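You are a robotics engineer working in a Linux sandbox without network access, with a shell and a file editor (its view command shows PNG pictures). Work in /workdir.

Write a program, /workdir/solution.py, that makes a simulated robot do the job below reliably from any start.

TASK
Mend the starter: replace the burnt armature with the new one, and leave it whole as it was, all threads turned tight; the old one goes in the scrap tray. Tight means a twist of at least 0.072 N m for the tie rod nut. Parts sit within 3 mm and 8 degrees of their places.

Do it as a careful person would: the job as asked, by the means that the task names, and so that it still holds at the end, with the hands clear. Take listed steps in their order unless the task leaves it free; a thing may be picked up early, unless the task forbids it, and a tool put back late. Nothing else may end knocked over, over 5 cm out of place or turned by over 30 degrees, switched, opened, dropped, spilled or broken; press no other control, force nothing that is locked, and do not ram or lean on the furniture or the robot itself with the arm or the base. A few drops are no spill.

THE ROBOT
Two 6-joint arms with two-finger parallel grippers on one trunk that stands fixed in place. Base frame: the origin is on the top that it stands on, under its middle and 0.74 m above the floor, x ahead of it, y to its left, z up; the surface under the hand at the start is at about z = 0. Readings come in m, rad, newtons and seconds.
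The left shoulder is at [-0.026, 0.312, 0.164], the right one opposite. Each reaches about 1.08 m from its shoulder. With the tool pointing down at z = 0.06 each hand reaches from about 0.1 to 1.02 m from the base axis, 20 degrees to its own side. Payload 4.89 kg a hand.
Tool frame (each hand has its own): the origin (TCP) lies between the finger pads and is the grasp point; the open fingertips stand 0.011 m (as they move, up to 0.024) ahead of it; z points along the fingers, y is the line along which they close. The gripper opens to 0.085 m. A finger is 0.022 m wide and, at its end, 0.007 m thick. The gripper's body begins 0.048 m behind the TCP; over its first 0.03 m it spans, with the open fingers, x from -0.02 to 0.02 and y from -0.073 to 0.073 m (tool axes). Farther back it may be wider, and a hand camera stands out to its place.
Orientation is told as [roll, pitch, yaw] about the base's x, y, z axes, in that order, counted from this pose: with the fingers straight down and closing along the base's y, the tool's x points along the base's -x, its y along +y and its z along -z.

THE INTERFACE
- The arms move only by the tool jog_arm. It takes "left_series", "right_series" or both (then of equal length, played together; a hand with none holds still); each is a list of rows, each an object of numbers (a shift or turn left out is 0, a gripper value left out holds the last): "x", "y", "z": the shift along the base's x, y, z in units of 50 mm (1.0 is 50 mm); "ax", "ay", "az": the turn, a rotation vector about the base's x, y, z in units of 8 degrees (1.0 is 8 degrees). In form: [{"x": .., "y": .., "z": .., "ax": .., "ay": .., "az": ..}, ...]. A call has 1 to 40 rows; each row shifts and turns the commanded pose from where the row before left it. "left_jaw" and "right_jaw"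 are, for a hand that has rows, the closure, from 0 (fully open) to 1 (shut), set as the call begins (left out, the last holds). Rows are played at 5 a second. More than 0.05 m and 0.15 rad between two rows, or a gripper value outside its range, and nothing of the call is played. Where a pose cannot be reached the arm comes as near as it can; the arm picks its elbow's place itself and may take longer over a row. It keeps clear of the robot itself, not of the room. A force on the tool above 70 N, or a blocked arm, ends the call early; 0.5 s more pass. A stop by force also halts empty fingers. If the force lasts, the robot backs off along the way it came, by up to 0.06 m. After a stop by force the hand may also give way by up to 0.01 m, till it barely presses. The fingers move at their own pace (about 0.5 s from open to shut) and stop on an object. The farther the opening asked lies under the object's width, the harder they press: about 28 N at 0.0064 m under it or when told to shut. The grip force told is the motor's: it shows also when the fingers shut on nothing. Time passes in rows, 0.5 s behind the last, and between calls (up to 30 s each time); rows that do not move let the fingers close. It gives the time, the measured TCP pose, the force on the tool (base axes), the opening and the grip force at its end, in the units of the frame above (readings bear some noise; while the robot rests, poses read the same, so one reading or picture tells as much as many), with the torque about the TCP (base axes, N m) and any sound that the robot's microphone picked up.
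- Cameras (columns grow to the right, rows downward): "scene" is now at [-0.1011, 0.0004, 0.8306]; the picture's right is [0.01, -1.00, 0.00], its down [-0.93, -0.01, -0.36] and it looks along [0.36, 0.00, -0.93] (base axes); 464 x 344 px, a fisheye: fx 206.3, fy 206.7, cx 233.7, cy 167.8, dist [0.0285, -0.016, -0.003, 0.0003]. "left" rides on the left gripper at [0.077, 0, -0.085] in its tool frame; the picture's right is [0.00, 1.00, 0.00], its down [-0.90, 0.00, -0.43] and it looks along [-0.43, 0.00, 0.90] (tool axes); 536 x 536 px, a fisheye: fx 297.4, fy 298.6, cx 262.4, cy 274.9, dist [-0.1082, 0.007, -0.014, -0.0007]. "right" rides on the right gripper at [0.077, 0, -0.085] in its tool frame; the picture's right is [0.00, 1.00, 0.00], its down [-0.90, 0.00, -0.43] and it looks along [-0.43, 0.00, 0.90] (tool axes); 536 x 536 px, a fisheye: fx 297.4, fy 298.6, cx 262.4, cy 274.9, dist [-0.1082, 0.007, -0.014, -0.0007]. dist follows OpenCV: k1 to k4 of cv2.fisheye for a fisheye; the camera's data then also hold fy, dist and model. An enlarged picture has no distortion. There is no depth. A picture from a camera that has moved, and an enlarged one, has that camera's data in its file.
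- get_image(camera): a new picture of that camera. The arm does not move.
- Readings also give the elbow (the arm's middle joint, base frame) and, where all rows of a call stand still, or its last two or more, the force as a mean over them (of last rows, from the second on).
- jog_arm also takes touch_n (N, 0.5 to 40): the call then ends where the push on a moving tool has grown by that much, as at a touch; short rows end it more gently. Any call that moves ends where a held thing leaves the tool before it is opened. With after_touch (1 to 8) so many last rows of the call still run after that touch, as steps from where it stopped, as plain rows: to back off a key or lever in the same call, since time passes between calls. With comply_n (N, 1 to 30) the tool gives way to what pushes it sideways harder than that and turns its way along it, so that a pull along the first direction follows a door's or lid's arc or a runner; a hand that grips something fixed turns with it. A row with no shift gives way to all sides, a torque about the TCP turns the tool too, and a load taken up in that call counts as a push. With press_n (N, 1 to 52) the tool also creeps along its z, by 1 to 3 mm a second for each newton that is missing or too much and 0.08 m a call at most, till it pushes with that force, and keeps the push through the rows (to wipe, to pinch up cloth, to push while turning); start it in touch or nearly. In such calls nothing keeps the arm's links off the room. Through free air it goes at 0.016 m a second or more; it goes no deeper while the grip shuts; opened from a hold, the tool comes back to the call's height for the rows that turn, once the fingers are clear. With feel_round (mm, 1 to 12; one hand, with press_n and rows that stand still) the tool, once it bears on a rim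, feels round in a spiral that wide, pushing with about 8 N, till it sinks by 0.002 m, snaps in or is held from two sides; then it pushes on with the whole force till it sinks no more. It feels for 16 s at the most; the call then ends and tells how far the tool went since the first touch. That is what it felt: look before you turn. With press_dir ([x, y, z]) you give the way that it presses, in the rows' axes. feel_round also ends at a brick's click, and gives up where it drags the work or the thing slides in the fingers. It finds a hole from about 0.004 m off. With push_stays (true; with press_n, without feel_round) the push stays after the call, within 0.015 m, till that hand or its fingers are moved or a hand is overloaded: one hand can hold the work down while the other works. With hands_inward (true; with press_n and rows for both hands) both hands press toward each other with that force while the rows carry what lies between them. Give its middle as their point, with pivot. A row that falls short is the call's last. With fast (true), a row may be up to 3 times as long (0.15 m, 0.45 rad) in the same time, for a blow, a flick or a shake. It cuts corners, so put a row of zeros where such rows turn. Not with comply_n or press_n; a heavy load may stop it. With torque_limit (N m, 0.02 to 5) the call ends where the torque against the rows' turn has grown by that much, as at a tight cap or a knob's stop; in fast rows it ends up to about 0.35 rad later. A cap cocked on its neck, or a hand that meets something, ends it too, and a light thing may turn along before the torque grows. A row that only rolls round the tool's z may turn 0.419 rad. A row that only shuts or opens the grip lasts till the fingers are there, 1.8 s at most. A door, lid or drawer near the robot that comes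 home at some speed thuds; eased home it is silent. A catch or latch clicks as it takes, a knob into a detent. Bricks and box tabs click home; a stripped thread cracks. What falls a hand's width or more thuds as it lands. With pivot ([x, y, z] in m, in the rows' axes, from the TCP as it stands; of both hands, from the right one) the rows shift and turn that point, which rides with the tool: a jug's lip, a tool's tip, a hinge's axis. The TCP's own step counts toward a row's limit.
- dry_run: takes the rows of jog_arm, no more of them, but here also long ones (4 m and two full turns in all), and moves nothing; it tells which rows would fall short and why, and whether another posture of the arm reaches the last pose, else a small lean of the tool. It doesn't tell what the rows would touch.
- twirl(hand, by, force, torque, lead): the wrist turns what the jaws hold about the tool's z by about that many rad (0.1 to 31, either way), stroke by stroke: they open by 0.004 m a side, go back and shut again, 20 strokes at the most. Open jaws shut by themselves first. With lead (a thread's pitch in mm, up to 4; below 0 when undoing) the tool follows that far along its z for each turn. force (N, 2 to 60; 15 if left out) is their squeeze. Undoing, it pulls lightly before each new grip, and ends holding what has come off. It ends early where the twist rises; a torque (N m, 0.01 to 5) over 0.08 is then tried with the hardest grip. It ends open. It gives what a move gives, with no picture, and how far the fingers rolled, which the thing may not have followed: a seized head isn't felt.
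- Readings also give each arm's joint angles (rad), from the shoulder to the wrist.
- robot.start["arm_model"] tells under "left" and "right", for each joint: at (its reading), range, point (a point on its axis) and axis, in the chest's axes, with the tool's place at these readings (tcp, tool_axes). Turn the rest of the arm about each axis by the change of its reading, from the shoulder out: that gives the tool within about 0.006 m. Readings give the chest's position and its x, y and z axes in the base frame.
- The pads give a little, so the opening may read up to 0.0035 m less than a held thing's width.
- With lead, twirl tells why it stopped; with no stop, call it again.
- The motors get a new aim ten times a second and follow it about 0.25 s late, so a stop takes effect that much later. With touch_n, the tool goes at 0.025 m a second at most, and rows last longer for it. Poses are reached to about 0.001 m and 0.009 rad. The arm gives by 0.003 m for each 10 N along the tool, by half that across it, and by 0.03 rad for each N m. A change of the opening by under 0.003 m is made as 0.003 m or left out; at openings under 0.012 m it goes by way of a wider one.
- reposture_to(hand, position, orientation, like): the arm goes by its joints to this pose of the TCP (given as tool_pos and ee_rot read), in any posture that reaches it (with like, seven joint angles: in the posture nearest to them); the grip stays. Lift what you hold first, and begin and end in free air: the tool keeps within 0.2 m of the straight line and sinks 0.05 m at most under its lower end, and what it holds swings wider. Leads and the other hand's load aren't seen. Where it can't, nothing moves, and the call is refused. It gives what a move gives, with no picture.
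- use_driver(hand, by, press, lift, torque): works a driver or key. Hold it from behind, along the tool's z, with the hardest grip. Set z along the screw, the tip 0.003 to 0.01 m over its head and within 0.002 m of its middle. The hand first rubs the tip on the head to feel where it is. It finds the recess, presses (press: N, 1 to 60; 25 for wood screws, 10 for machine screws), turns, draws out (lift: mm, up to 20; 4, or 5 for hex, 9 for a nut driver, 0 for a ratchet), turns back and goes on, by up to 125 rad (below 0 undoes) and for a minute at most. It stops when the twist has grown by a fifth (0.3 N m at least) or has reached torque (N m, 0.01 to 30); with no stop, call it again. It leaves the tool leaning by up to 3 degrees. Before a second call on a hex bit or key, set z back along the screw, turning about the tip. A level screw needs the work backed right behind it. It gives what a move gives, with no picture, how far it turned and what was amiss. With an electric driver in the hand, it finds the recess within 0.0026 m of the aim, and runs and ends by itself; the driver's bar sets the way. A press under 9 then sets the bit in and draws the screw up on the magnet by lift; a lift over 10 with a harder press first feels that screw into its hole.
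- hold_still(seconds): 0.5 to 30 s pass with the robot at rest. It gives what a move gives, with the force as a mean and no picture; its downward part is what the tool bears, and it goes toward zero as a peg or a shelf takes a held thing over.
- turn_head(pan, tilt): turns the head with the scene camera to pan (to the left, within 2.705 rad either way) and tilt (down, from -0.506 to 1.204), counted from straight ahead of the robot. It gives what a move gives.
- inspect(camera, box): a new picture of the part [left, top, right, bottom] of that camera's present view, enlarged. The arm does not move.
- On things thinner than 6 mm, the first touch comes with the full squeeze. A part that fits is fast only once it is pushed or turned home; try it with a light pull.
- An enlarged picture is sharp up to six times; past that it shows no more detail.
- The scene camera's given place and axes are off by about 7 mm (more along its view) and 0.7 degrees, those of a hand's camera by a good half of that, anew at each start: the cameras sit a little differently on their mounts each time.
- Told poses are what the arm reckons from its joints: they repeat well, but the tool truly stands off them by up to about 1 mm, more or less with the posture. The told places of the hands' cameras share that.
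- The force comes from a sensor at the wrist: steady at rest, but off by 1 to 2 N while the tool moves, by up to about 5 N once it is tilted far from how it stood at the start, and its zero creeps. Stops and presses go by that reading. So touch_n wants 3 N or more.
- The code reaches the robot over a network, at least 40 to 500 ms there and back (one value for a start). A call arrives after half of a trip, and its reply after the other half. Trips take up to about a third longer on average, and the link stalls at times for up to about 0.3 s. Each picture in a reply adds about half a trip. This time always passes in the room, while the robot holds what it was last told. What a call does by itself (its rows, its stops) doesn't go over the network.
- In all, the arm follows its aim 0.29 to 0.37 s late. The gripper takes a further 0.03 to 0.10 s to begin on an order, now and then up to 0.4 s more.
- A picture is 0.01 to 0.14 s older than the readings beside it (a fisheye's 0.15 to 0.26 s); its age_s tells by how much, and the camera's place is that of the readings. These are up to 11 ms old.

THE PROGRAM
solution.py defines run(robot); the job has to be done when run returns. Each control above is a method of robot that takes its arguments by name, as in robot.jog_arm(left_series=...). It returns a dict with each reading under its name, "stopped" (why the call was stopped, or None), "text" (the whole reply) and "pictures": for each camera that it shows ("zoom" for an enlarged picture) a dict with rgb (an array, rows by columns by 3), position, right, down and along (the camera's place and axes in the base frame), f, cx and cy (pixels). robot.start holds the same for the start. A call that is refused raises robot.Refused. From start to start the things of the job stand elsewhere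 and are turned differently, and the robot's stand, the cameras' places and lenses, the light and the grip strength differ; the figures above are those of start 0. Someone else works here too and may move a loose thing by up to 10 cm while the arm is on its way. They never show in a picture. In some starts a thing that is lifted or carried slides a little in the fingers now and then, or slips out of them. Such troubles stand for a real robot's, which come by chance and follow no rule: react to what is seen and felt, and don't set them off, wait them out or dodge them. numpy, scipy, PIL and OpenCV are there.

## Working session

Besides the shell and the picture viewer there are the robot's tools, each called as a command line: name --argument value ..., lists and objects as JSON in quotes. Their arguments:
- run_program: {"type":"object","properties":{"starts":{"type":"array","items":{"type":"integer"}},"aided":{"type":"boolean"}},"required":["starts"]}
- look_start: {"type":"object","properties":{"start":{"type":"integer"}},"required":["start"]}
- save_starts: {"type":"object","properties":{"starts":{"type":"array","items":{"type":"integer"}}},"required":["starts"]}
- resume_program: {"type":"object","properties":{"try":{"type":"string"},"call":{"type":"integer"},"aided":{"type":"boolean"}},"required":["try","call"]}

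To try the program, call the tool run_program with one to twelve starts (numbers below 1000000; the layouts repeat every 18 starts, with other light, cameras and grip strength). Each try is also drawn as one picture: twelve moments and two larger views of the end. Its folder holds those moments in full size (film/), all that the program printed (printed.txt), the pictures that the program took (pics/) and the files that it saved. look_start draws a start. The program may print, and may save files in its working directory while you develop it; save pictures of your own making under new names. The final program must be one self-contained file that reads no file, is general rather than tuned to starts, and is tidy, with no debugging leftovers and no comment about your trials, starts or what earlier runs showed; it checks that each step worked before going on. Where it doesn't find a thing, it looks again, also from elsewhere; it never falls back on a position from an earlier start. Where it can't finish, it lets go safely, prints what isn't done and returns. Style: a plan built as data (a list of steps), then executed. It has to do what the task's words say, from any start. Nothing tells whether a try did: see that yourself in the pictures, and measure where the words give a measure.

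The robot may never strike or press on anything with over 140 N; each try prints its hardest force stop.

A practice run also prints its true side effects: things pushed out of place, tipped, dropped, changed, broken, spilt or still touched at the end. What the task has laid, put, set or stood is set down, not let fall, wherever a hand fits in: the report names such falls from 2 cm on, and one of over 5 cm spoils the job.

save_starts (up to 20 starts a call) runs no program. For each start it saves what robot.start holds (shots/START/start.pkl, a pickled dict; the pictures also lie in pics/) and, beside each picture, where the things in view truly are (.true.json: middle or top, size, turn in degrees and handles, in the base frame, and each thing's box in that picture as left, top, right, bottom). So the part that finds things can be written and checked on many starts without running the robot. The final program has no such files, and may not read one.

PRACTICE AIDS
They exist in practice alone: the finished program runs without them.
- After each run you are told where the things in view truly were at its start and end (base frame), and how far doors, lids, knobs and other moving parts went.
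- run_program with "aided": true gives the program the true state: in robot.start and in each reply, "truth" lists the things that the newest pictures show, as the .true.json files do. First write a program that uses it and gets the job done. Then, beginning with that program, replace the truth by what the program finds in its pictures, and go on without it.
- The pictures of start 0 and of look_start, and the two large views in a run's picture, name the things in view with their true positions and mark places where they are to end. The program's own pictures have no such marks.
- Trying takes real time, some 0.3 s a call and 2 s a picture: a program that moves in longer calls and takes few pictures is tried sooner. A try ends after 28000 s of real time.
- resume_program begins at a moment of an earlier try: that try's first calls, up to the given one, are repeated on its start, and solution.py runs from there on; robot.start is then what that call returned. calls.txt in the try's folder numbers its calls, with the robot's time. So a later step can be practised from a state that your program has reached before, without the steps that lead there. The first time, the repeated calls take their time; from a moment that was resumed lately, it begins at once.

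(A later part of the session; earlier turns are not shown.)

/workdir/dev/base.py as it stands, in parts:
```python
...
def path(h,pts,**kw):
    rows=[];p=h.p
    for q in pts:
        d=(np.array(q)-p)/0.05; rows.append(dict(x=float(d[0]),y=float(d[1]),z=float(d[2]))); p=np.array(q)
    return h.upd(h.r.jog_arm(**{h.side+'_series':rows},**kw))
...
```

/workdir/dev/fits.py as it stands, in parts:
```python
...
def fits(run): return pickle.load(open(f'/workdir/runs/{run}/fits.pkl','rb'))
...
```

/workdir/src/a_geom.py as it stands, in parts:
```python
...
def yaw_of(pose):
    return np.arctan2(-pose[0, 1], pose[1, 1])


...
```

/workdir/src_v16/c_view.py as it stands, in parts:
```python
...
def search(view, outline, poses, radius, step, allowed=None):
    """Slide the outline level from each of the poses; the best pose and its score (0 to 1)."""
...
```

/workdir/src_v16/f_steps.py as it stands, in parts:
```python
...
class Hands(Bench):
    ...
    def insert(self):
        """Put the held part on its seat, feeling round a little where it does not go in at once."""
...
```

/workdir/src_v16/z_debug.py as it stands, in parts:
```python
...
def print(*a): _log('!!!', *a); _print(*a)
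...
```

```bash
cd /workdir; cat dev/load.py; cat dev/mock.py; cat /tmp/runmock.sh; cat dev/stance.py; cat dev/drops.py; cat dev/ctx.sh; cat dev/v.py; cat dev/fits.py
```

```text
import sys,json,glob,os,numpy as np,cv2
from PIL import Image
_src=''.join(open(f).read() for f in sorted(glob.glob('/workdir/src/[a-y]_*.py')))
exec(compile(_src,'sol','exec'),globals())
def pic(path):
    d=json.load(open(path[:-4]+'.json')); d['rgb']=np.array(Image.open(path).convert('RGB')); return d
def pics(run,pat='*zoom.png'): return sorted(glob.glob(f'/workdir/runs/{run}/pics/{pat}'))
def draw(view,items,scale=1,im=None):
    im=cv2.resize(np.clip(view.rgb,0,255).astype(np.uint8),None,fx=scale,fy=scale,interpolation=cv2.INTER_CUBIC)
    for o,p in items:
        sh,at,n=view.edges(o,p)
        for u,v in at[sh]: cv2.circle(im,(int(round(((u+.5)*scale-.5)*16)),int(round(((v+.5)*scale-.5)*16))),10,(0,255,0),-1,cv2.LINE_AA,4)
    return im
def sheet(ims,cols,out='/tmp/m.png',size=None):
    if size: ims=[cv2.resize(i,(size,size*i.shape[0]//i.shape[1]),interpolation=cv2.INTER_AREA) for i in ims]
    h=max(i.shape[0] for i in ims); w=max(i.shape[1] for i in ims)
    W=np.zeros((h*((len(ims)+cols-1)//cols),w*cols,3),np.uint8)
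    for k,i in enumerate(ims): W[h*(k//cols):h*(k//cols)+i.shape[0],w*(k%cols):w*(k%cols)+i.shape[1]]=i
    Image.fromarray(W).save(out)
SS=[(.355,-.235),(.305,-.285),(.355,-.235),(.305,-.235),(.255,-.385),(.355,-.385),(.355,-.235),(.255,-.235),(.355,-.285),(.305,-.285),(.255,-.385),(.255,-.385),(.255,-.235),(.355,-.235),(.355,-.235),(.255,-.385),(.305,-.435),(.255,-.235)]
np.set_printoptions(precision=2,suppress=True,linewidth=200)
import sys,pickle,time; sys.path.insert(0,'/workdir/dev')
import load as L
from load import *
def things(k):
    T={}
    for f in glob.glob(f'/workdir/shots/{k}/pics/*.true.json'):
        for t in json.load(open(f))['things']: T.setdefault(t['name'],t)
    return T
class Mock:
    class Refused(Exception): pass
    def __init__(s,k,moveA=(0,0),moveT=(0,0)):
        s.start=pickle.load(open(f'/workdir/shots/{k}/start.pkl','rb')); s.r=dict(s.start); s.t=0; s.k=k
        T=things(k); s.T=T; S=SS[k]
        s.S=frame(S,-QUARTER)
        t=T.get('scrap tray'); s.tray=frame(np.add(t['centre'][:2],moveT),np.radians(t['yaw'])) if t else frame((S[0]+.05,S[1]-.18),QUARTER)
        a=T.get('new armature'); s.miss=[n for n in('scrap tray','new armature','starter motor leaflet') if n not in T]
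        if a is None: a=dict(centre=[S[0]-.1,S[1]+.05,.054],tilt=0)
        c=np.add(a['centre'],(*moveA,0))
        s.A=frame((*c[:2],c[2]-.054)) if a['tilt']<45 else frame(c,HALF,QUARTER)@shift(z=-.054)
        s.pose={sd:frame(s.start[sd+'_tool_pos']) for sd in('left','right')}; s.log=[]
    def reply(s,st=None):
        for sd,p in s.pose.items():
            s.r[sd+'_tool_pos']=p[:3,3].copy(); s.r[sd+'_ee_rot']=Rotation.from_matrix(p[:3,:3]).as_euler('xyz')
        s.r['stopped']=st; s.t+=.8; return dict(s.r)
    def jog_arm(s,touch_n=None,**k):
        sd='left' if 'left_series' in k else 'right'; j=s.job; rows=k[sd+'_series']; assert 1<=len(rows)<=40
        if sd+'_jaw' in k:
            w=(1-k[sd+'_jaw'])*.085; assert 0<=k[sd+'_jaw']<=1
            if w==0: s.r[sd+'_grip_width']=s.target.width; s.r[sd+'_gripper_force']=28
            else: s.r[sd+'_grip_width']=w; s.r[sd+'_gripper_force']=0; s.r[sd+'_moment']=[0,0,0]
        for r in rows:
            d=np.array([r.get(a,0) for a in 'xyz'])*.05; w=np.array([r.get('a'+a,0) for a in 'xyz'])*np.radians(8)
            assert norm(d)<=.05 and norm(w)<=.15,(d,w)
            p=s.pose[sd].copy(); p[:3,3]+=d; p[:3,:3]=Rotation.from_rotvec(w).as_matrix()@p[:3,:3]; s.t+=max(.2,norm(d)/.025 if touch_n else 0)
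            if w[2]<-.05 and s.r[sd+'_gripper_force']>5: s.r[sd+'_moment']=[0,0,s.r[sd+'_moment'][2]+.03]
            if touch_n and touch_n<15 and j.held and d[2]<0:
                f=p@j.hold; h=j.held
                if lean_of(f)>.4 and h.name[0]=='b': f=p@shift(z=-PAD); f=frame(f[:3,3]-(0,0,.086))
                sup=h.seat[2,3]+h.rise if apart(f,j.starter.pose@h.seat)<.004 else 0.004 if apart(f,s.tray)<.08 else 0
                if f[2,3]<sup: return s.reply('touch')
            s.pose[sd]=p
            arm=[a for a in j.arms if a.side==sd][0]
            if j.wall is not None and j.leaflets is not None and p[2,3]<.39:
                g=j.gap(arm,p,p[:3,3]-.02*p[:3,2])
                if g<0.002: s.log.append((s.step,sd,round(g,3),p[:3,3].round(3)))
        return s.reply()
    def dry_run(s,**k):
        rows=list(k.values())[0]; assert len(rows)<=40,len(rows)
        assert sum(norm([r[a] for a in 'xyz']) for r in rows)*.05<4 and sum(norm([r['a'+a] for a in 'xyz']) for r in rows)*8<720
        s.t+=.3; return {'text':'ok'}
    def hold_still(s,seconds): s.t+=seconds-.5; return s.reply()
    def turn_head(s,**k): return s.reply()
    def twirl(s,hand,by,**k):
        s.t+=200
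        if by<0: s.r[hand+'_grip_width']=.012; s.r[hand+'_gripper_force']=20
        return s.reply('x')
    def get_image(s,camera): return {'pictures':{'scene':s.start['pictures']['scene']}}
    def inspect(s,camera,box):
        assert 0<=box[0]<box[2]<=535 and 0<=box[1]<box[3]<=535,box
        return {'pictures':{'zoom':s.start['pictures'][camera]}}
G0=View.ground
def rect(c,size,yaw): return np.all(abs((GROUND-c[:2])@frame(yaw=np.radians(yaw))[:2,:2])<np.array(size[:2])/2,-1)
def trial(k,**kw):
    m=Mock(k,**kw); j=m.job=Job(m); S=SS[k]; m.r['left_moment']=m.r['right_moment']=[0,0,0]
    def search(view,outline,poses,*a):
        if outline is j.starter.outline: return m.S@frame(yaw=HALF),.6
        if outline is j.tray.outline: return m.tray,.6
        p=[p for p in j.parts.values() if p.outline is outline][0]; m.target=p
        if p is j.held: return j.arm.pose@j.hold,.6
        if p.name=='new armature' and not getattr(m,'taken',0): return m.A,.6
        return p.pose,.6
    def patch(v,c,z): return {'blue':m.S[:2,3],'red':m.tray[:2,3],'copper':apply(m.A,UP*.054)[:2] if not getattr(m,'taken',0) else None}[c]
    lf=m.T.get('starter motor leaflet') or dict(centre=[S[0]+.29,S[1]-.03,0],size=[.42,.193],yaw=90)
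    ov=[f for f in sorted(glob.glob('/workdir/runs/*/pics/007_zoom.png')) if int(f.split('/')[3].split('start')[1])%18==k and int(f.split('/')[3][:3]) in (10,12,*range(16,999))][::-1]
    def ground(v,c,z=0):
        if ov and c in('wood','pale'): return G0(View(pic(ov[0])),c) if m.step==('survey',) else np.ones(GROUND.shape[:2],bool)
        leaf=rect(lf['centre'],lf['size'],lf['yaw'])
        if c=='pale': return leaf
        if c=='red': return leaf&False
        return ~(leaf|rect(m.tray[:3,3],(.17,.15),np.degrees(yaw_of(m.tray)))|rect(m.S[:3,3],(.128,.104),90)|rect(m.S[:3,3]+(.04,-.05,0),(.12,.1),90)|rect(m.S[:3,3]+(.085,.195,0),(.128,.062),90)|(GROUND[...,1]>S[1]+.31)|(GROUND[...,1]<S[1]-.33)|(norm(GROUND-(.06,-.42),axis=-1)<.13)|(GROUND[...,0]<.06))
    L.search=search; L.refine=lambda v,o,p,*a,**k:p; View.patch=patch; View.ground=ground
    cal=Job.calibrate
    g=j.grip_on
    def grip_on(p): m.target=p; r=g(p); m.leans.append(round(np.degrees(lean_of(r)))); return r
    j.grip_on=grip_on; m.leans=[]
    rel=j.release
    def release(pl):
        if j.held.name=='new armature': m.taken=1
        rel(pl)
    j.release=release
    bst=j.best
    def best(ways,what,*a,**k):
        w=bst(ways,what,*a,**k)
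        if 'tray' in what: m.trayinfo='tray rate %.1f lean %.0f-%.0f hd %.0f'%(1e3*j.rate(w),np.degrees(lean_of(w[0])),np.degrees(lean_of(w[-1])),np.degrees(np.arctan2(*(w[-1]-w[0])[1::-1,3])))
        return w
    j.best=best; m.trayinfo=''
    def calibrate(): j.arm.mount=np.zeros(6); j.look(j.starter.points,.06,level=.27)
    j.calibrate=calibrate
    t0=time.time(); ok=True; spots=[]
    for step,*names in PLAN:
        m.step=(step,*names)
        if not j.carry_out(step,[j.parts[n] for n in names]): ok=False; break
        if step=='remove': spots.append(tuple((j.parts[names[0]].pose[:2,3]-S).round(2).tolist()))
    worst={}
    for st,sd,gg,p in m.log:
        if st not in worst or gg<worst[st][1]: worst[st]=(sd,gg,p)
    print(k,'OK' if ok else f'FAIL {m.step}',j.worker.side,'real' if ov else 'synth','sim %.0f cpu %.0f'%(m.t,time.time()-t0),'lean',max(m.leans,default=0),m.trayinfo,spots,m.miss or '',worst or '',flush=True)
if __name__=='__main__':
    for k in (map(int,sys.argv[1:]) if sys.argv[1:] else range(18)): trial(k)
cd /workdir; (OMP_NUM_THREADS=1 python3 dev/mock.py 0 1 2 3 4 5 6 7 8 > /tmp/a.txt 2>&1 & OMP_NUM_THREADS=1 python3 dev/mock.py 9 10 11 12 13 14 15 16 17 > /tmp/b.txt 2>&1; wait); cat /tmp/a.txt /tmp/b.txt | uniq | cut -c1-330
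# all-stance comparison on recorded top-down pictures
import sys; sys.path.insert(0,'/workdir/dev')
from fits import *
MK={'nut':lambda:nut('nut',ROD),'cover':end_cover,'brush':brush_plate,'new arm':lambda:armature('new armature'),'burnt':lambda:armature('burnt')}
def tilts(view,th,c,radius=.008,step=.0012,levels=(0,.006,.012)):
    out=[]
    for tilt in (0,*th.tilts):
        if tilt==QUARTER: yaws=np.arange(0,FULL,1.5*step/(th.height/2))
        elif th.period: yaws=np.arange(0,th.period,1.5*step/th.radius)
        else: yaws=[0]
        p,s=search(view,th.outline,[th.resting((*c[:2],z),y,tilt) for z in levels for y in yaws],radius,step)
        m=shift(*apply(p,UP*th.height/2)); p,s=search(view,th.outline,[m@frame(UP*l,y)@inv(m)@p for y in spread(.06,.02) for l in (-.003,0,.003)],.0014,.0005)
        out.append((p,s,view.edges(th.outline,p)[0].sum()))
    return out
if __name__=='__main__':
    key=sys.argv[1]; th=MK[key](); ims=[]
    for run in sys.argv[3:]:
        for f in fits(run):
            if f['kind']=='refine' and key in f['name'] and f['by']=='find':
                v=viewof(run,f); c=apply(f['pose'],UP*th.height/2); o=tilts(v,th,c)
                print(run[4:],f['n'],' | '.join('%.2f n%d z%.0f'%(s,n,1e3*(apply(p,UP*th.height/2)-apply(th.resting((0,0,0),0,lean_of(p)),UP*th.height/2))[2]) for p,s,n in o),flush=True)
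                p=max(o,key=lambda x:x[1])[0]; ims.append(label_im(draw(v,[(th.outline,p)]),f'{run[9:]}#{f["n"][-1]}'))
                if len(ims)>=int(sys.argv[2]): break
        if len(ims)>=int(sys.argv[2]): break
    sheet(ims[:12],4,size=400)
import re,glob,sys,numpy as np
for f in sorted(glob.glob('/workdir/runs/0*/log.txt')):
    if len(sys.argv)>1 and not any(a in f for a in sys.argv[1:]): continue
    step='';g=None;L=open(f).read().split('\n');n=0;held=False
    for i,l in enumerate(L):
        if l.startswith('=== STEP'): step=l[9:]
        m=re.match(r'#(\d+) t(\d+) (\S+) .*?\[([-\d.]+) ([-\d.]+) ([-\d.]+) y.* w([\d.]+) g([-\d.]+)',l)
        if not m: continue
        t=int(m[2]);p=np.array([float(m[k]) for k in (4,5,6)]);w=float(m[7]);gf=float(m[8])
        if 'jaws<take' in m[3] and w>.005: g=(t,p);held=True;n+=1;dist=0;last=p
        elif held:
            dist+=np.linalg.norm(p-last);last=p
            if w<.003:
                nxt=[x[8:] for x in L[i+1:i+30] if x.startswith('   TRUE')][:1]
                print(f.split('/')[3],step[:28],'grip',n,'dt',t-g[0],'path %.0f'%dist,'z',p[2],m[3][:22],'thud' in l,nxt[0][:60] if nxt else '');held=False
            elif gf<5: held=False
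# usage: ctx.sh run pattern before after [width]
grep -v "line_up\|inspect\|hold_still" /workdir/runs/$1/log.txt | grep -E -B$3 -A$4 "$2" | sed -e 's/cpu 0\.[0-9]//; s/the force on the tool changed by/dF/; s/stopped in row/row/; s/ (\(left\|right\) hand)//; s/; the commanded pose.*one//; s/jog_arm series=/n/; s/armature/arm/g; s/brush plate/ring/g; s/\[0\./[./g; s/-0\.\([0-9][0-9]\)/-.\1/g; s/ Mz[-0-9.]*//; s/<set_aside//; s/ouch_n//' | cut -c1-${5:-170}
import sys; sys.path.insert(0,'/workdir/dev')
from fits import *
ims=[]
for a in sys.argv[2:]:
    run,ns=a.split(':')
    for n in ns.split(','):
        ims.append(label_im(np.array(Image.open(picmap(run)[int(n)]).convert('RGB')),f'{run[9:]}#{n}'))
sheet(ims,min(4,len(ims)),size=int(sys.argv[1]))
import sys,pickle; sys.path.insert(0,'/workdir/dev')
from load import *
def fits(run): return pickle.load(open(f'/workdir/runs/{run}/fits.pkl','rb'))
import functools,re
@functools.cache
def picmap(run):
    ns=[int(l.split()[0][1:]) for l in open(f'/workdir/runs/{run}/log.txt') if l.startswith('#') and ' inspect ' in l]
    fs=sorted(glob.glob(f'/workdir/runs/{run}/pics/*_zoom.png'),key=lambda f:int(os.path.basename(f).split('_')[0]))
    return dict(zip(ns,fs))
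def viewof(run,f,i=-1): return View(pic(picmap(run)[f['n'][i]]),f['mount'])
def label_im(im,t): cv2.putText(im,t,(4,22),0,.8,(255,255,0),2); return im
if __name__=='__main__':
    name,by=sys.argv[1],sys.argv[2]; ims=[]
    for run in sys.argv[4:]:
        for f in fits(run):
            if f['kind']=='refine' and name in f['name'] and (by=='any' or f['by']==by):
                v=viewof(run,f); ims.append(label_im(draw(v,[(f['outline'].astype(float),f['pose'])]),f'{run[9:]}#{f["n"][-1]}'))
    n=int(sys.argv[3]); ims=ims[:n]; sheet(ims,4,size=400); print(len(ims),ims[0].shape)
```

```bash
cd /workdir; python3 dev/drops.py | head -60; ls runs; ls runs/016_start23 | head; grep -c . runs/016_start*/log.txt
```

```text
012_start0 fit ['brush plate'] grip 7 dt 7 path 121 z 148.8 take<fit True brush plate [0.227, -0.034] y-91.0 l0 z0.152
012_start11 fit ['brush plate'] grip 7 dt 14 path 330 z 187.5 travel<look<find<inser False brush plate [0.258, -0.424] y-70.0 l69 z0.048
016_start15 remove ['second nut'] grip 2 dt 12 path 360 z 183.9 travel<carry_over<set_ True tie rod nut [0.244, -0.23] y-76.0 l0 z0.0
016_start15 remove ['end cover'] grip 3 dt 13 path 530 z 79.1 set_aside<remove False end cover [0.315, -0.118] y-82.0 l169 z-0.005
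016_start15 fit ['end cover'] grip 14 dt 2 path 42 z 76.2 take<take_well<fit False end cover [0.214, -0.181] y-87.0 l179 z0.0
016_start18 remove ['second nut'] grip 2 dt 15 path 373 z 182.7 travel<carry_over<set_ True tie rod nut [0.312, -0.084] y-127.0 l0 z0.0
016_start22 remove ['end cover'] grip 3 dt 20 path 543 z 54.6 set_aside<remove False end cover [0.215, -0.195] y-118.0 l0 z0.0
016_start22 remove ['brush plate'] grip 4 dt 14 path 330 z 184.7 travel<carry_over<set_ True brush plate [0.141, -0.23] y171.0 l0 z0.0
016_start22 fit ['brush plate'] grip 7 dt 6 path 107 z 132.1 take<take_well<fit False brush plate [0.147, -0.217] y180.0 l0 z0.0
016_start23 fit ['brush plate'] grip 7 dt 7 path 120 z 145.8 take<take_well<fit True brush plate [0.241, -0.239] y1.0 l0 z0.0
016_start26 fit ['new armature'] grip 7 dt 2 path 18 z 53.2 take<take_well<fit False new armature [0.335, -0.143] y88.0 l92 z-0.005
016_start26 fit ['new armature'] grip 8 dt 13 path 223 z 258.2 take<take_well<fit True new armature [0.245, -0.138] y86.0 l90 z-0.004
002_start0
003_start0
004_start0
005_start0
006_start0
007_start0
008_start0
009_start0
010_start1
010_start12
010_start16
010_start20
010_start21
010_start24
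010_start27
010_start28
010_start4
010_start5
010_start7
010_start8
011_start0
011_start1
012_start0
012_start11
012_start16
012_start8
013_start0
014_start0
014_start11
015_start0
016_start10
016_start15
016_start18
016_start22
016_start23
016_start26
016_start29
016_start34
tmp
calls.txt
film
film.png
fits.pkl
log.txt
pics
printed.txt
solution.py
runs/016_start10/log.txt:1008
runs/016_start15/log.txt:1106
runs/016_start18/log.txt:900
runs/016_start22/log.txt:967
runs/016_start23/log.txt:1083
runs/016_start26/log.txt:1218
runs/016_start29/log.txt:1108
runs/016_start34/log.txt:1004
```

```bash
cd /workdir; cat > /tmp/yawdep.py <<'E'
import sys; sys.path.insert(0,'/workdir/dev')
from fits import *
for run in sorted(os.listdir('/workdir/runs')):
    if not run.startswith(('016','012')): continue
    out=[]
    for f in fits(run):
        if f['kind']=='refine' and f['name']=='starter' and f['by']=='find':
            out.append((round(np.degrees(yaw_of(f['hand']))/90), *(f['pose'][:2,3]*1e3)))
    o=np.array(out); m=o[0,1:]
    print(run,' '.join('%+d:%.1f,%.1f'%(a,x-m[0],y-m[1]) for a,x,y in o)[:330])
E
python3 /tmp/yawdep.py; for r in runs/016*; do echo $r $(grep -c "lower<insert" $r/log.txt) $(grep "lower<insert" $r/log.txt | grep -c ouch_n); done
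```

```text
012_start0 +1:0.0,0.0 +1:-0.2,0.2 +1:-0.3,0.4 +1:-0.2,0.2 +1:-0.3,0.3 +1:-0.3,0.1 +1:-0.4,0.1 +1:-0.6,0.3 +1:-0.4,-0.1 +1:-0.7,0.5 +1:-0.6,0.1 +1:-0.4,-0.4
012_start11 +1:0.0,0.0 +1:-0.0,0.6 +1:0.1,0.4 +1:0.1,0.6 +1:0.2,0.3 +1:0.0,0.3 +1:0.0,0.0 +1:-0.4,0.2 +1:-0.2,0.1 -1:-0.5,0.4
012_start16 +1:0.0,0.0 +1:-0.0,0.1 +1:-0.3,0.8 +1:-0.3,1.0 +1:-0.3,0.5 +1:-0.6,0.6 +1:-0.6,0.6 +1:-0.6,0.0
012_start8 +1:0.0,0.0 +1:-0.0,0.4 +1:-0.2,0.3 +1:-0.2,0.2 +1:-0.1,0.2 +1:-0.3,-0.0 +1:-0.3,0.0 +1:-0.1,-0.1 +1:-0.1,-0.3 -1:-0.1,0.2 -1:0.0,0.5 -1:-0.0,0.1 -1:0.0,0.1 -1:-0.4,0.4 -1:-0.5,0.5 -1:-0.2,0.8 -1:-0.1,0.5 -1:-0.2,0.5 -1:-0.1,1.0 -1:-0.3,0.9 -1:-0.3,1.0 -1:-0.2,1.1 -1:-0.2,0.6 -1:-0.0,0.7 -1:-0.5,0.3 -1:-0.3,0.7 -1:-1.5,0.1 -1:-1.
016_start10 +1:0.0,0.0 +1:0.1,0.3 +1:0.3,0.3 +1:0.0,0.6 +1:-0.0,-0.1 +1:-0.2,0.1 +1:-0.0,-0.1 +1:-0.2,0.0 +1:0.1,-0.6 +1:-0.1,0.2 +1:-0.2,-0.6 +1:0.1,0.0 +1:-0.1,0.0 +1:0.0,-0.1 +1:-0.0,-0.1 +1:0.2,0.3 +1:0.1,0.5 +1:-0.0,0.1 +1:-0.1,0.2 +1:-0.1,-0.1 +1:0.1,-0.1 +1:-0.2,0.0 +1:-0.0,-0.1 +1:-0.1,0.2
016_start15 +1:0.0,0.0 +1:-0.1,-0.2 +1:0.2,0.6 +1:0.2,0.1 +1:0.3,0.4 +1:-0.1,-0.1 +1:-0.3,0.0 +1:0.1,-0.2 +1:-0.1,-0.3 +1:-0.3,0.6 -1:0.1,0.4 -1:0.2,0.7 -1:0.5,1.9 -1:0.8,1.6 -1:0.5,2.0
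016_start18 +1:0.0,0.0 +1:-0.2,0.1 +1:-0.1,0.1 -1:-0.3,0.2 +1:-0.3,0.0 +1:-0.3,-0.1 -1:-0.4,0.2 -1:-0.7,0.4 -1:-0.6,0.3 +1:-0.4,0.1 +1:-0.2,0.3 +1:-0.6,-0.4 +1:-0.5,-0.1 -1:-0.3,-0.2 -1:-0.3,0.2 -1:-0.4,0.2 -1:-0.3,0.4 -1:-0.8,0.8 -1:-0.7,1.0 -1:-0.6,0.7 -1:-0.5,0.3 -1:-0.5,0.4 -1:-0.7,0.3 -1:-0.6,0.4 -1:-0.7,0.6
016_start22 +1:0.0,0.0 +1:0.1,0.2 +1:-0.0,0.2 +1:-0.1,0.4 +1:0.1,-0.0 +1:-0.0,-0.0 +1:-0.2,-0.0 +1:-0.0,-0.1 +1:-0.0,-0.1 +1:-0.2,0.4 +1:-0.1,-0.2 +1:-0.3,0.1 -1:-0.9,-0.3 +1:-0.6,-0.2 +1:-0.8,-0.2 +1:-0.8,0.2 +1:-0.7,0.2 +1:-0.9,0.1 +1:-0.9,0.1 +1:-0.8,-0.1 +1:-0.8,0.1 +1:-0.5,0.0 +1:-0.7,-0.0
016_start23 +1:0.0,0.0 +1:-0.3,0.2 +1:-0.4,0.4 -1:-0.5,0.4 +1:-0.5,0.2 +1:-0.4,0.3 -1:-0.4,0.3 -1:-0.5,0.4 -1:-0.2,0.3 -1:-0.4,0.2 -1:-0.3,0.5 -1:-0.5,0.4 -1:-0.4,0.2 -1:-0.1,0.2 -1:-0.3,0.4 -1:-0.3,0.7 -1:-0.3,1.2 -1:-0.8,1.5 -1:-0.8,1.6 -1:-0.6,1.3 -1:-0.7,1.1 -1:-0.9,0.9 -1:-1.1,0.7 -1:-0.9,0.9 -1:-0.9,0.7
016_start26 +1:0.0,0.0 +1:0.3,0.4 +1:0.6,0.7 +1:0.3,0.6 +1:0.3,0.6 +1:0.3,0.3 -1:0.5,1.0 -1:0.6,0.7 -1:0.7,0.7 -1:0.2,0.8 -1:0.3,0.6 -1:0.4,0.7 -1:0.4,0.9 -1:0.4,0.8 -1:0.4,1.0 -1:0.2,0.9 -1:0.4,1.4 -1:0.5,1.5 -1:0.2,1.5 -1:0.3,1.5 -1:0.1,1.1 -1:0.1,1.1 -1:0.2,1.3 -1:0.0,1.3 -1:0.1,1.1 -1:0.1,1.1
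016_start29 +1:0.0,0.0 +1:0.0,0.1 +1:-0.1,0.0 +1:-0.0,0.4 +1:-0.2,0.1 +1:-0.2,0.0 +1:-0.1,0.3 +1:-0.0,0.1 +1:0.1,-0.1 +1:-0.3,0.7 -1:0.3,0.7 +1:-0.2,-0.8 -1:0.3,0.2 +1:-0.2,0.2 +1:-0.4,0.3 +1:-0.2,0.5 +1:-0.2,0.9 +1:-0.2,0.5 +1:-0.4,0.5 +1:-0.4,0.5 +1:-0.4,0.5 +1:-0.4,0.7 +1:-0.2,0.5 +1:1.0,-0.6
016_start34 +1:0.0,0.0 +1:0.0,0.3 +1:-0.0,0.5 +1:0.1,0.1 +1:-0.1,0.3 +1:-0.0,0.5 -1:0.3,-0.2 -1:0.1,-0.1 -1:0.0,0.1 -1:0.5,-0.3 -1:0.0,0.8 -1:0.3,-0.1 -1:0.5,-0.1 -1:0.1,-0.1 -1:0.1,0.0 -1:0.1,0.2 -1:0.1,0.4 -1:0.0,0.5 -1:0.3,0.2 -1:0.1,0.3 -1:0.2,0.1 -1:-0.0,0.3 -1:0.1,0.0 -1:0.0,0.2 -1:0.4,-0.0
runs/016_start10 21 8
runs/016_start15 88 18
runs/016_start18 14 8
runs/016_start22 58 17
runs/016_start23 54 21
runs/016_start26 26 11
runs/016_start29 65 22
runs/016_start34 19 8
```

```bash
cd /workdir; cat > /tmp/ins.py <<'E'
import re,glob,sys
for f in sorted(glob.glob('/workdir/runs/01[2-9]*/log.txt')+glob.glob('/workdir/runs/0[2-9]*/log.txt')):
    if len(sys.argv)>1 and not any(a in f for a in sys.argv[1:]): continue
    out=[];step=''
    for l in open(f):
        if l.startswith('=== STEP'): step=l[9:].strip()
        if ' lower<insert' in l and 'STOP' in l:
            m=re.search(r'\[([-\d.]+) ([-\d.]+) ([-\d.]+) y([-\d.]+)',l)
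            k=re.sub(r".*\['(...).*",r'\1',step)
            if not out or out[-1][0]!=k: out.append([k,round(float(m[4])/90),[]])
            out[-1][2].append(round(float(m[3])))
    print(f.split('/')[3],' | '.join('%s%+d %s'%(k,y,','.join(map(str,z))) for k,y,z in out))
E
cp /tmp/ins.py dev/ins.py; python3 dev/ins.py
```

```text
012_start0 new+1 144,144 | bru+1 122 | end+1 152,153,132
012_start11 new-1 124
012_start16 
012_start8 new-1 145,145,145,144,146,148,148,148,143,141,141,146,149,151,150,141,143,141,141,141,145,142,142,141,140,140,142,145,148,148 | bru-1 122,122,120 | end-1 134 | fir-1 160 | sec-1 159
016_start10 new+1 123 | bru+1 117 | end+1 134 | fir+1 161 | sec+1 165,166,160
016_start15 new+1 124 | bru-1 118 | end-1 150,156,153,153,153,156,157,157,157,145,144,144,156,144,149
016_start18 new+1 124 | bru+1 118 | end+1 133 | fir-1 161 | sec-1 165,166,160
016_start22 new+1 124 | bru+1 118 | end+1 156,151,154,150,138,153,152,156,156,154,155,135 | fir-1 161 | sec+1 160
016_start23 new-1 123 | bru-1 118 | end-1 158,157,157,157,157,157,157,158,157,158,157,157,158,157,157,134 | fir-1 161 | sec-1 161
016_start26 new-1 123 | bru-1 118 | end-1 152,154,154,154,154,134 | fir-1 159 | sec-1 162
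016_start29 new+1 123 | bru-1 118 | end+1 153,134 | fir-1 161 | sec+1 168,167,168,168,168,168,166,168,167,168,168,168,168,165,165,160
016_start34 new-1 124 | bru-1 118 | end-1 134 | fir-1 160 | sec-1 165,165,160
```

```bash
cd /workdir; for r in 016_start22 016_start26; do awk '/=== STEP fit \[.end cover/{p=1} /=== STEP run_down/{p=0} p' runs/$r/log.txt | grep -E "refine|STOP|TRUE|!!!|jaws<" | sed -e 's/cpu 0\.[0-9]//; s/the force on the tool changed by/dF/; s/stopped in row/row/; s/ (\(left\|right\) hand)//; s/; the commanded pose.*one//; s/jog_arm series=/n/; s/armature/arm/g; s/brush plate/ring/g; s/\[0\./[./g; s/-0\.\([0-9][0-9]\)/-.\1/g; s/<set_aside//; s/ouch_n//; s/ STOP.*//' | cut -c1-150 | head -34; echo; done
```

```text
   refine end cover [214.3 -195.7 0.0 y62.0 l0.0]  
   refine end cover [215.1 -195.1 0.5 y62.1 l0.0]  
#409 t959 jaws<take<take_well<fit n3,ft_jaw=1.0 [215.1 -194.8 28.8 y62.1 l0.3] F[1.1, -1.2, 0.0] Mz-.01 w0.0581 g31.9
   TRUE end cover [.214, -.195] y-118.0 l0 z0.156
   TRUE end cover [.255, -.305] y-90.0 l0 z0.161
   refine starter [255.3 -384.3 0.0 y90.1 l0.0]  
   TRUE end cover [.255, -.385] y-92.0 l0 z0.155
   TRUE end cover [.255, -.385] y-92.0 l0 z0.127
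#422 t982 lower<insert<fit n32,=5.0 [255.5 -384.4 155.5 y90.3 l0.0] F[.8, -1.4, 0.6] Mz0.09 w0.0581 g31.4
   TRUE end cover [.255, -.385] y-92.0 l0 z0.125
   TRUE end cover [.255, -.385] y-92.0 l0 z0.128
   TRUE end cover [.256, -.385] y-92.0 l0 z0.128
#426 t988 lower<insert<fit n33,=5.0 [256.2 -384.3 150.9 y90.5 l0.3] F[.4, -2.3, 0.3] Mz0.04 w0.0581 g31.3
   TRUE end cover [.256, -.384] y-92.0 l8 z0.115
   TRUE end cover [.256, -.384] y-92.0 l8 z0.122
   TRUE end cover [.256, -.384] y-92.0 l7 z0.122
   TRUE new arm [.255, -.384] y-94.0 l0 z0.013
#433 t997 lower<insert<fit n33,=5.0 [256.1 -383.4 153.9 y90.3 l0.7] F[2.7, -5.1, -1.8] Mz0.09 w0.0581 g31.6
   TRUE end cover [.256, -.384] y-92.0 l3 z0.121
   TRUE end cover [.256, -.384] y-92.0 l6 z0.123
   TRUE new arm [.254, -.385] y-94.0 l0 z0.013; end cover [.255, -.384] y-92.0 l6 z0.123
   TRUE ring [.254, -.385] y-90.0 l0 z0.093; starter case [.254, -.385] y-91.0 l0 z0.0
#437 t1003 lower<insert<fit n33,=5.0 [254.6 -383.1 150.2 y90.3 l0.6] F[2.4, -6.4, -2.9] Mz0.08 w0.0581 g31.4
   TRUE end cover [.254, -.384] y-91.0 l1 z0.12
   TRUE end cover [.254, -.384] y-91.0 l6 z0.123
   TRUE end cover [.254, -.384] y-91.0 l6 z0.124
   TRUE end cover [.254, -.385] y-91.0 l6 z0.123
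#444 t1016 lower<insert<fit n33,=5.0 [254.4 -383.4 137.7 y90.4 l0.7] F[1.4, -1.1, -0.3] Mz0.02 w0.0581 g31.6
   TRUE end cover [.254, -.385] y-91.0 l6 z0.103
   TRUE end cover [.254, -.385] y-91.0 l6 z0.122
   TRUE end cover [.254, -.386] y-91.0 l6 z0.123
   TRUE end cover [.254, -.386] y-91.0 l6 z0.124
   TRUE end cover [.255, -.385] y-91.0 l6 z0.122
   TRUE end cover [.255, -.386] y-91.0 l6 z0.122

   refine end cover [238.5 -34.0 0.0 y90.5 l0.0]  
   refine end cover [239.4 -35.4 -0.5 y90.5 l0.0]  
#613 t1375 jaws<take<take_well<fit n3,ft_jaw=1.0 [238.9 -35.4 28.7 y-89.2 l0.4] F[-0.3, -1.0, 0.7] Mz0.01 w0.0581 g27.1
   TRUE end cover [.239, -.036] y-89.0 l0 z0.156
   TRUE end cover [.357, -.364] y-89.0 l0 z0.162
   TRUE end cover [.358, -.364] y-89.0 l0 z0.162
   refine starter [356.0 -282.1 0.0 y90.6 l0.0]  
   TRUE end cover [.356, -.282] y-89.0 l0 z0.157
   TRUE end cover [.355, -.283] y-89.0 l0 z0.157
   TRUE end cover [.355, -.283] y-89.0 l0 z0.129
#627 t1403 lower<insert<fit n32,=5.0 [356.4 -282.9 152.5 y-89.2 l0.3] F[-0.5, -2.8, -2.1] Mz0.05 w0.0581 g27.5
   TRUE end cover [.355, -.283] y-89.0 l1 z0.123
   TRUE end cover [.355, -.283] y-89.0 l1 z0.129
   TRUE end cover [.356, -.282] y-89.0 l1 z0.128
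#630 t1408 lower<insert<fit n32,=5.0 [356.6 -282.1 153.9 y-89.2 l0.1] F[-0.9, -1.3, 0.9] Mz-.01 w0.0581 g27.6
   TRUE end cover [.356, -.283] y-90.0 l0 z0.125
   TRUE end cover [.357, -.282] y-89.0 l0 z0.129
   TRUE end cover [.355, -.282] y-89.0 l0 z0.129
   TRUE end cover [.356, -.282] y-89.0 l0 z0.129
#634 t1415 lower<insert<fit n32,=5.0 [356.1 -282.3 153.8 y-89.2 l0.2] F[-0.2, -1.9, 0.5] Mz0.01 w0.0581 g27.8
   TRUE end cover [.355, -.283] y-89.0 l0 z0.125
   TRUE end cover [.354, -.282] y-89.0 l0 z0.129
#638 t1421 lower<insert<fit n32,=5.0 [355.9 -282.1 154.1 y-89.2 l0.1] F[.0, -1.4, 0.4] Mz0.03 w0.0581 g27.5
   TRUE end cover [.354, -.283] y-89.0 l0 z0.129
#643 t1429 lower<insert<fit n32,=5.0 [355.2 -282.6 153.7 y-89.2 l0.1] F[.6, -1.5, 1.2] Mz0.01 w0.0581 g27.5
   TRUE end cover [.354, -.283] y-89.0 l0 z0.125
#646 t1438 lower<insert<fit n32,=5.0 [355.6 -283.3 133.5 y-89.2 l0.1] F[-0.2, -0.2, 1.3] Mz0.02 w0.0581 g27.6
#647 t1440 jaws<release<insert<fit n3,ft_jaw=0.2 [355.7 -282.3 133.3 y-89.2 l0.0] F[-0.1, -0.5, 0.5] Mz0.01 w0.068 g0.0
```

```bash
cd /workdir; for r in 016_start29 016_start10; do awk '/=== STEP run_down \[.second/{p=1} /=== STEP tighten/{p=0} p' runs/$r/log.txt | grep -E "refine|STOP|!!!|jaws<" | sed -e 's/cpu 0\.[0-9]//; s/the force on the tool changed by/dF/; s/stopped in row/row/; s/ (\(left\|right\) hand)//; s/; the commanded pose.*one//; s/jog_arm series=/n/; s/armature/arm/g; s/brush plate/ring/g; s/\[0\./[./g; s/-0\.\([0-9][0-9]\)/-.\1/g; s/<set_aside//; s/ouch_n//; s/ STOP.*//' | cut -c1-150 | head -36; echo; done
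```

```text
   refine second nut [250.3 -238.2 0.0 y-158.6 l0.0]  
   refine second nut [249.0 -238.8 3.1 y-158.4 l0.0]  
#505 t1143 jaws<take<take_well<fit n3,ft_jaw=1.0 [248.6 -238.9 26.9 y21.2 l0.2] F[.9, -0.4, 0.6] Mz-.01 w0.0136 g25.9
   refine starter [253.5 -383.7 0.0 y90.2 l0.0]  
#524 t1168 lower<insert<fit n24,=4.0 [253.1 -423.2 167.5 y90.6 l0.3] F[.8, -0.9, 1.2] Mz0.02 w0.0136 g25.7
#528 t1172 lower<insert<fit n23,=4.0 [254.6 -422.8 167.3 y90.6 l0.3] F[.5, -0.8, 1.3] Mz0.0 w0.0136 g25.4
#532 t1177 lower<insert<fit n23,=4.0 [253.9 -422.1 167.6 y90.6 l0.3] F[.8, -0.7, 0.5] Mz0.03 w0.0136 g26.2
#538 t1183 lower<insert<fit n24,=4.0 [253.5 -422.8 167.5 y90.6 l0.3] F[1.2, -0.6, 1.2] Mz0.01 w0.0136 g25.9
#542 t1187 lower<insert<fit n24,=4.0 [252.3 -423.1 167.5 y90.6 l0.3] F[.8, -0.9, 1.3] Mz0.03 w0.0136 g25.6
#545 t1191 lower<insert<fit n24,=4.0 [253.2 -423.6 167.5 y90.6 l0.3] F[.9, -0.7, 0.8] Mz0.02 w0.0136 g26.2
#550 t1196 lower<insert<fit n24,=4.0 [254.0 -425.0 166.5 y90.6 l0.3] F[.8, -1.0, 1.2] Mz0.02 w0.0136 g25.5
#554 t1201 lower<insert<fit n24,=4.0 [255.2 -423.0 167.6 y90.6 l0.3] F[.9, -1.1, 0.8] Mz0.02 w0.0136 g25.9
#558 t1205 lower<insert<fit n24,=4.0 [255.1 -421.7 167.4 y90.6 l0.3] F[1.0, -0.9, 1.3] Mz0.02 w0.0136 g25.6
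#562 t1210 lower<insert<fit n24,=4.0 [253.6 -421.3 167.6 y90.6 l0.3] F[1.2, -1.1, 0.7] Mz0.02 w0.0136 g26.0
#567 t1215 lower<insert<fit n23,=4.0 [252.2 -421.4 167.6 y90.6 l0.3] F[.9, -0.6, 0.6] Mz0.02 w0.0136 g26.1
#573 t1221 lower<insert<fit n23,=4.0 [251.2 -423.0 167.5 y90.6 l0.3] F[.6, -1.3, 0.7] Mz0.01 w0.0136 g25.6
#577 t1225 lower<insert<fit n23,=4.0 [252.5 -424.5 167.5 y90.6 l0.3] F[1.0, -0.7, 1.1] Mz0.02 w0.0136 g26.1
#580 t1229 lower<insert<fit n24,=4.0 [254.2 -425.6 164.9 y90.6 l0.5] F[2.6, -2.8, -1.2] Mz0.0 w0.0136 g25.5
#587 t1236 lower<insert<fit n24,=4.0 [255.1 -425.5 164.8 y90.1 l0.3] F[1.0, -1.9, -0.3] Mz0.02 w0.0136 g25.9
!!! run_down: the second nut does not go home
#603 t1257 lower<take_well n33,=4.0 [216.4 -214.4 26.7 y90.1 l0.1] F[.7, -0.8, 1.1] Mz0.03 w0.0136 g25.2
#604 t1258 jaws<release<take_well n3,ft_jaw=0.741 [216.4 -214.4 26.7 y90.1 l0.1] F[.8, -0.9, 1.0] Mz0.03 w0.0221 g0.1
   refine second nut [215.4 -211.3 0.0 y83.0 l0.0]  
   refine second nut [215.9 -211.2 0.4 y83.2 l0.0]  
#617 t1273 jaws<take<take_well<fit n3,ft_jaw=1.0 [215.7 -211.3 26.1 y82.8 l0.2] F[.8, -1.0, 0.4] Mz0.03 w0.0136 g25.8
   refine starter [253.5 -384.1 0.0 y90.2 l0.0]  
#634 t1296 lower<insert<fit n24,=4.0 [254.8 -423.0 159.9 y90.1 l0.2] F[1.4, 0.1, -0.4] Mz0.01 w0.0119 g25.6
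#635 t1298 jaws<release<insert<fit n3,ft_jaw=0.741 [253.2 -423.4 159.7 y90.1 l0.2] F[1.2, -0.2, 0.0] Mz0.02 w0.0224 g0.1
   refine starter [253.3 -384.1 0.0 y90.1 l0.0]  
   refine second nut [253.4 -423.1 134.0 y89.0 l0.0]  
   refine starter [253.3 -384.1 0.0 y90.0 l0.0]  
   refine second nut [253.3 -423.1 130.5 y83.0 l0.0]  
#669 t1456 run_down twirl hand=left,by=31,force=15,torque=0.1,lead=1.0 [254.9 -422.8 154.1 y-127.0 l0.4] F[1.4, -0.6, 0.2] Mz0.02 w0.0197 g0.1
   refine starter [253.4 -384.1 0.0 y90.0 l0.0]  
   refine second nut [253.4 -423.1 128.4 y75.7 l0.0]  

   refine second nut [216.0 -130.3 0.0 y36.3 l0.0]  
   refine second nut [216.7 -129.7 -2.1 y36.7 l0.0]  
#506 t1127 jaws<take<take_well<fit n3,ft_jaw=1.0 [217.5 -129.9 25.8 y36.2 l0.0] F[-1.2, 0.3, 0.6] Mz0.03 w0.012 g21.1
   refine starter [255.6 -384.9 0.0 y89.7 l0.0]  
#519 t1147 lower<insert<fit n23,=4.0 [255.5 -423.2 165.3 y90.1 l0.2] F[-1.8, 0.7, 0.5] Mz0.02 w0.012 g20.6
#524 t1152 lower<insert<fit n24,=4.0 [256.0 -423.1 165.5 y90.1 l0.2] F[-1.3, 0.6, 0.7] Mz0.02 w0.012 g20.6
#528 t1158 lower<insert<fit n23,=4.0 [255.0 -422.0 160.0 y90.1 l0.2] F[-1.5, 0.6, 0.4] Mz0.03 w0.012 g20.7
#529 t1159 jaws<release<insert<fit n3,ft_jaw=0.741 [255.5 -423.1 159.8 y90.1 l0.2] F[-0.9, 0.0, 0.5] Mz0.03 w0.0223 g0.0
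   refine starter [255.5 -385.3 0.0 y89.8 l0.0]  
   refine second nut [255.3 -424.3 133.1 y89.6 l0.0]  
   refine starter [255.3 -385.2 0.0 y89.8 l0.0]  
   refine second nut [255.2 -424.2 130.6 y82.9 l0.0]  
#562 t1317 run_down twirl hand=left,by=31,force=15,torque=0.1,lead=1.0 [254.3 -423.6 154.4 y165.1 l0.3] F[-1.0, 0.0, 0.3] Mz0.0 w0.0199 g0.0
   refine starter [255.4 -385.5 0.0 y89.8 l0.0]  
   refine second nut [255.3 -424.5 127.6 y67.4 l0.0]  
```

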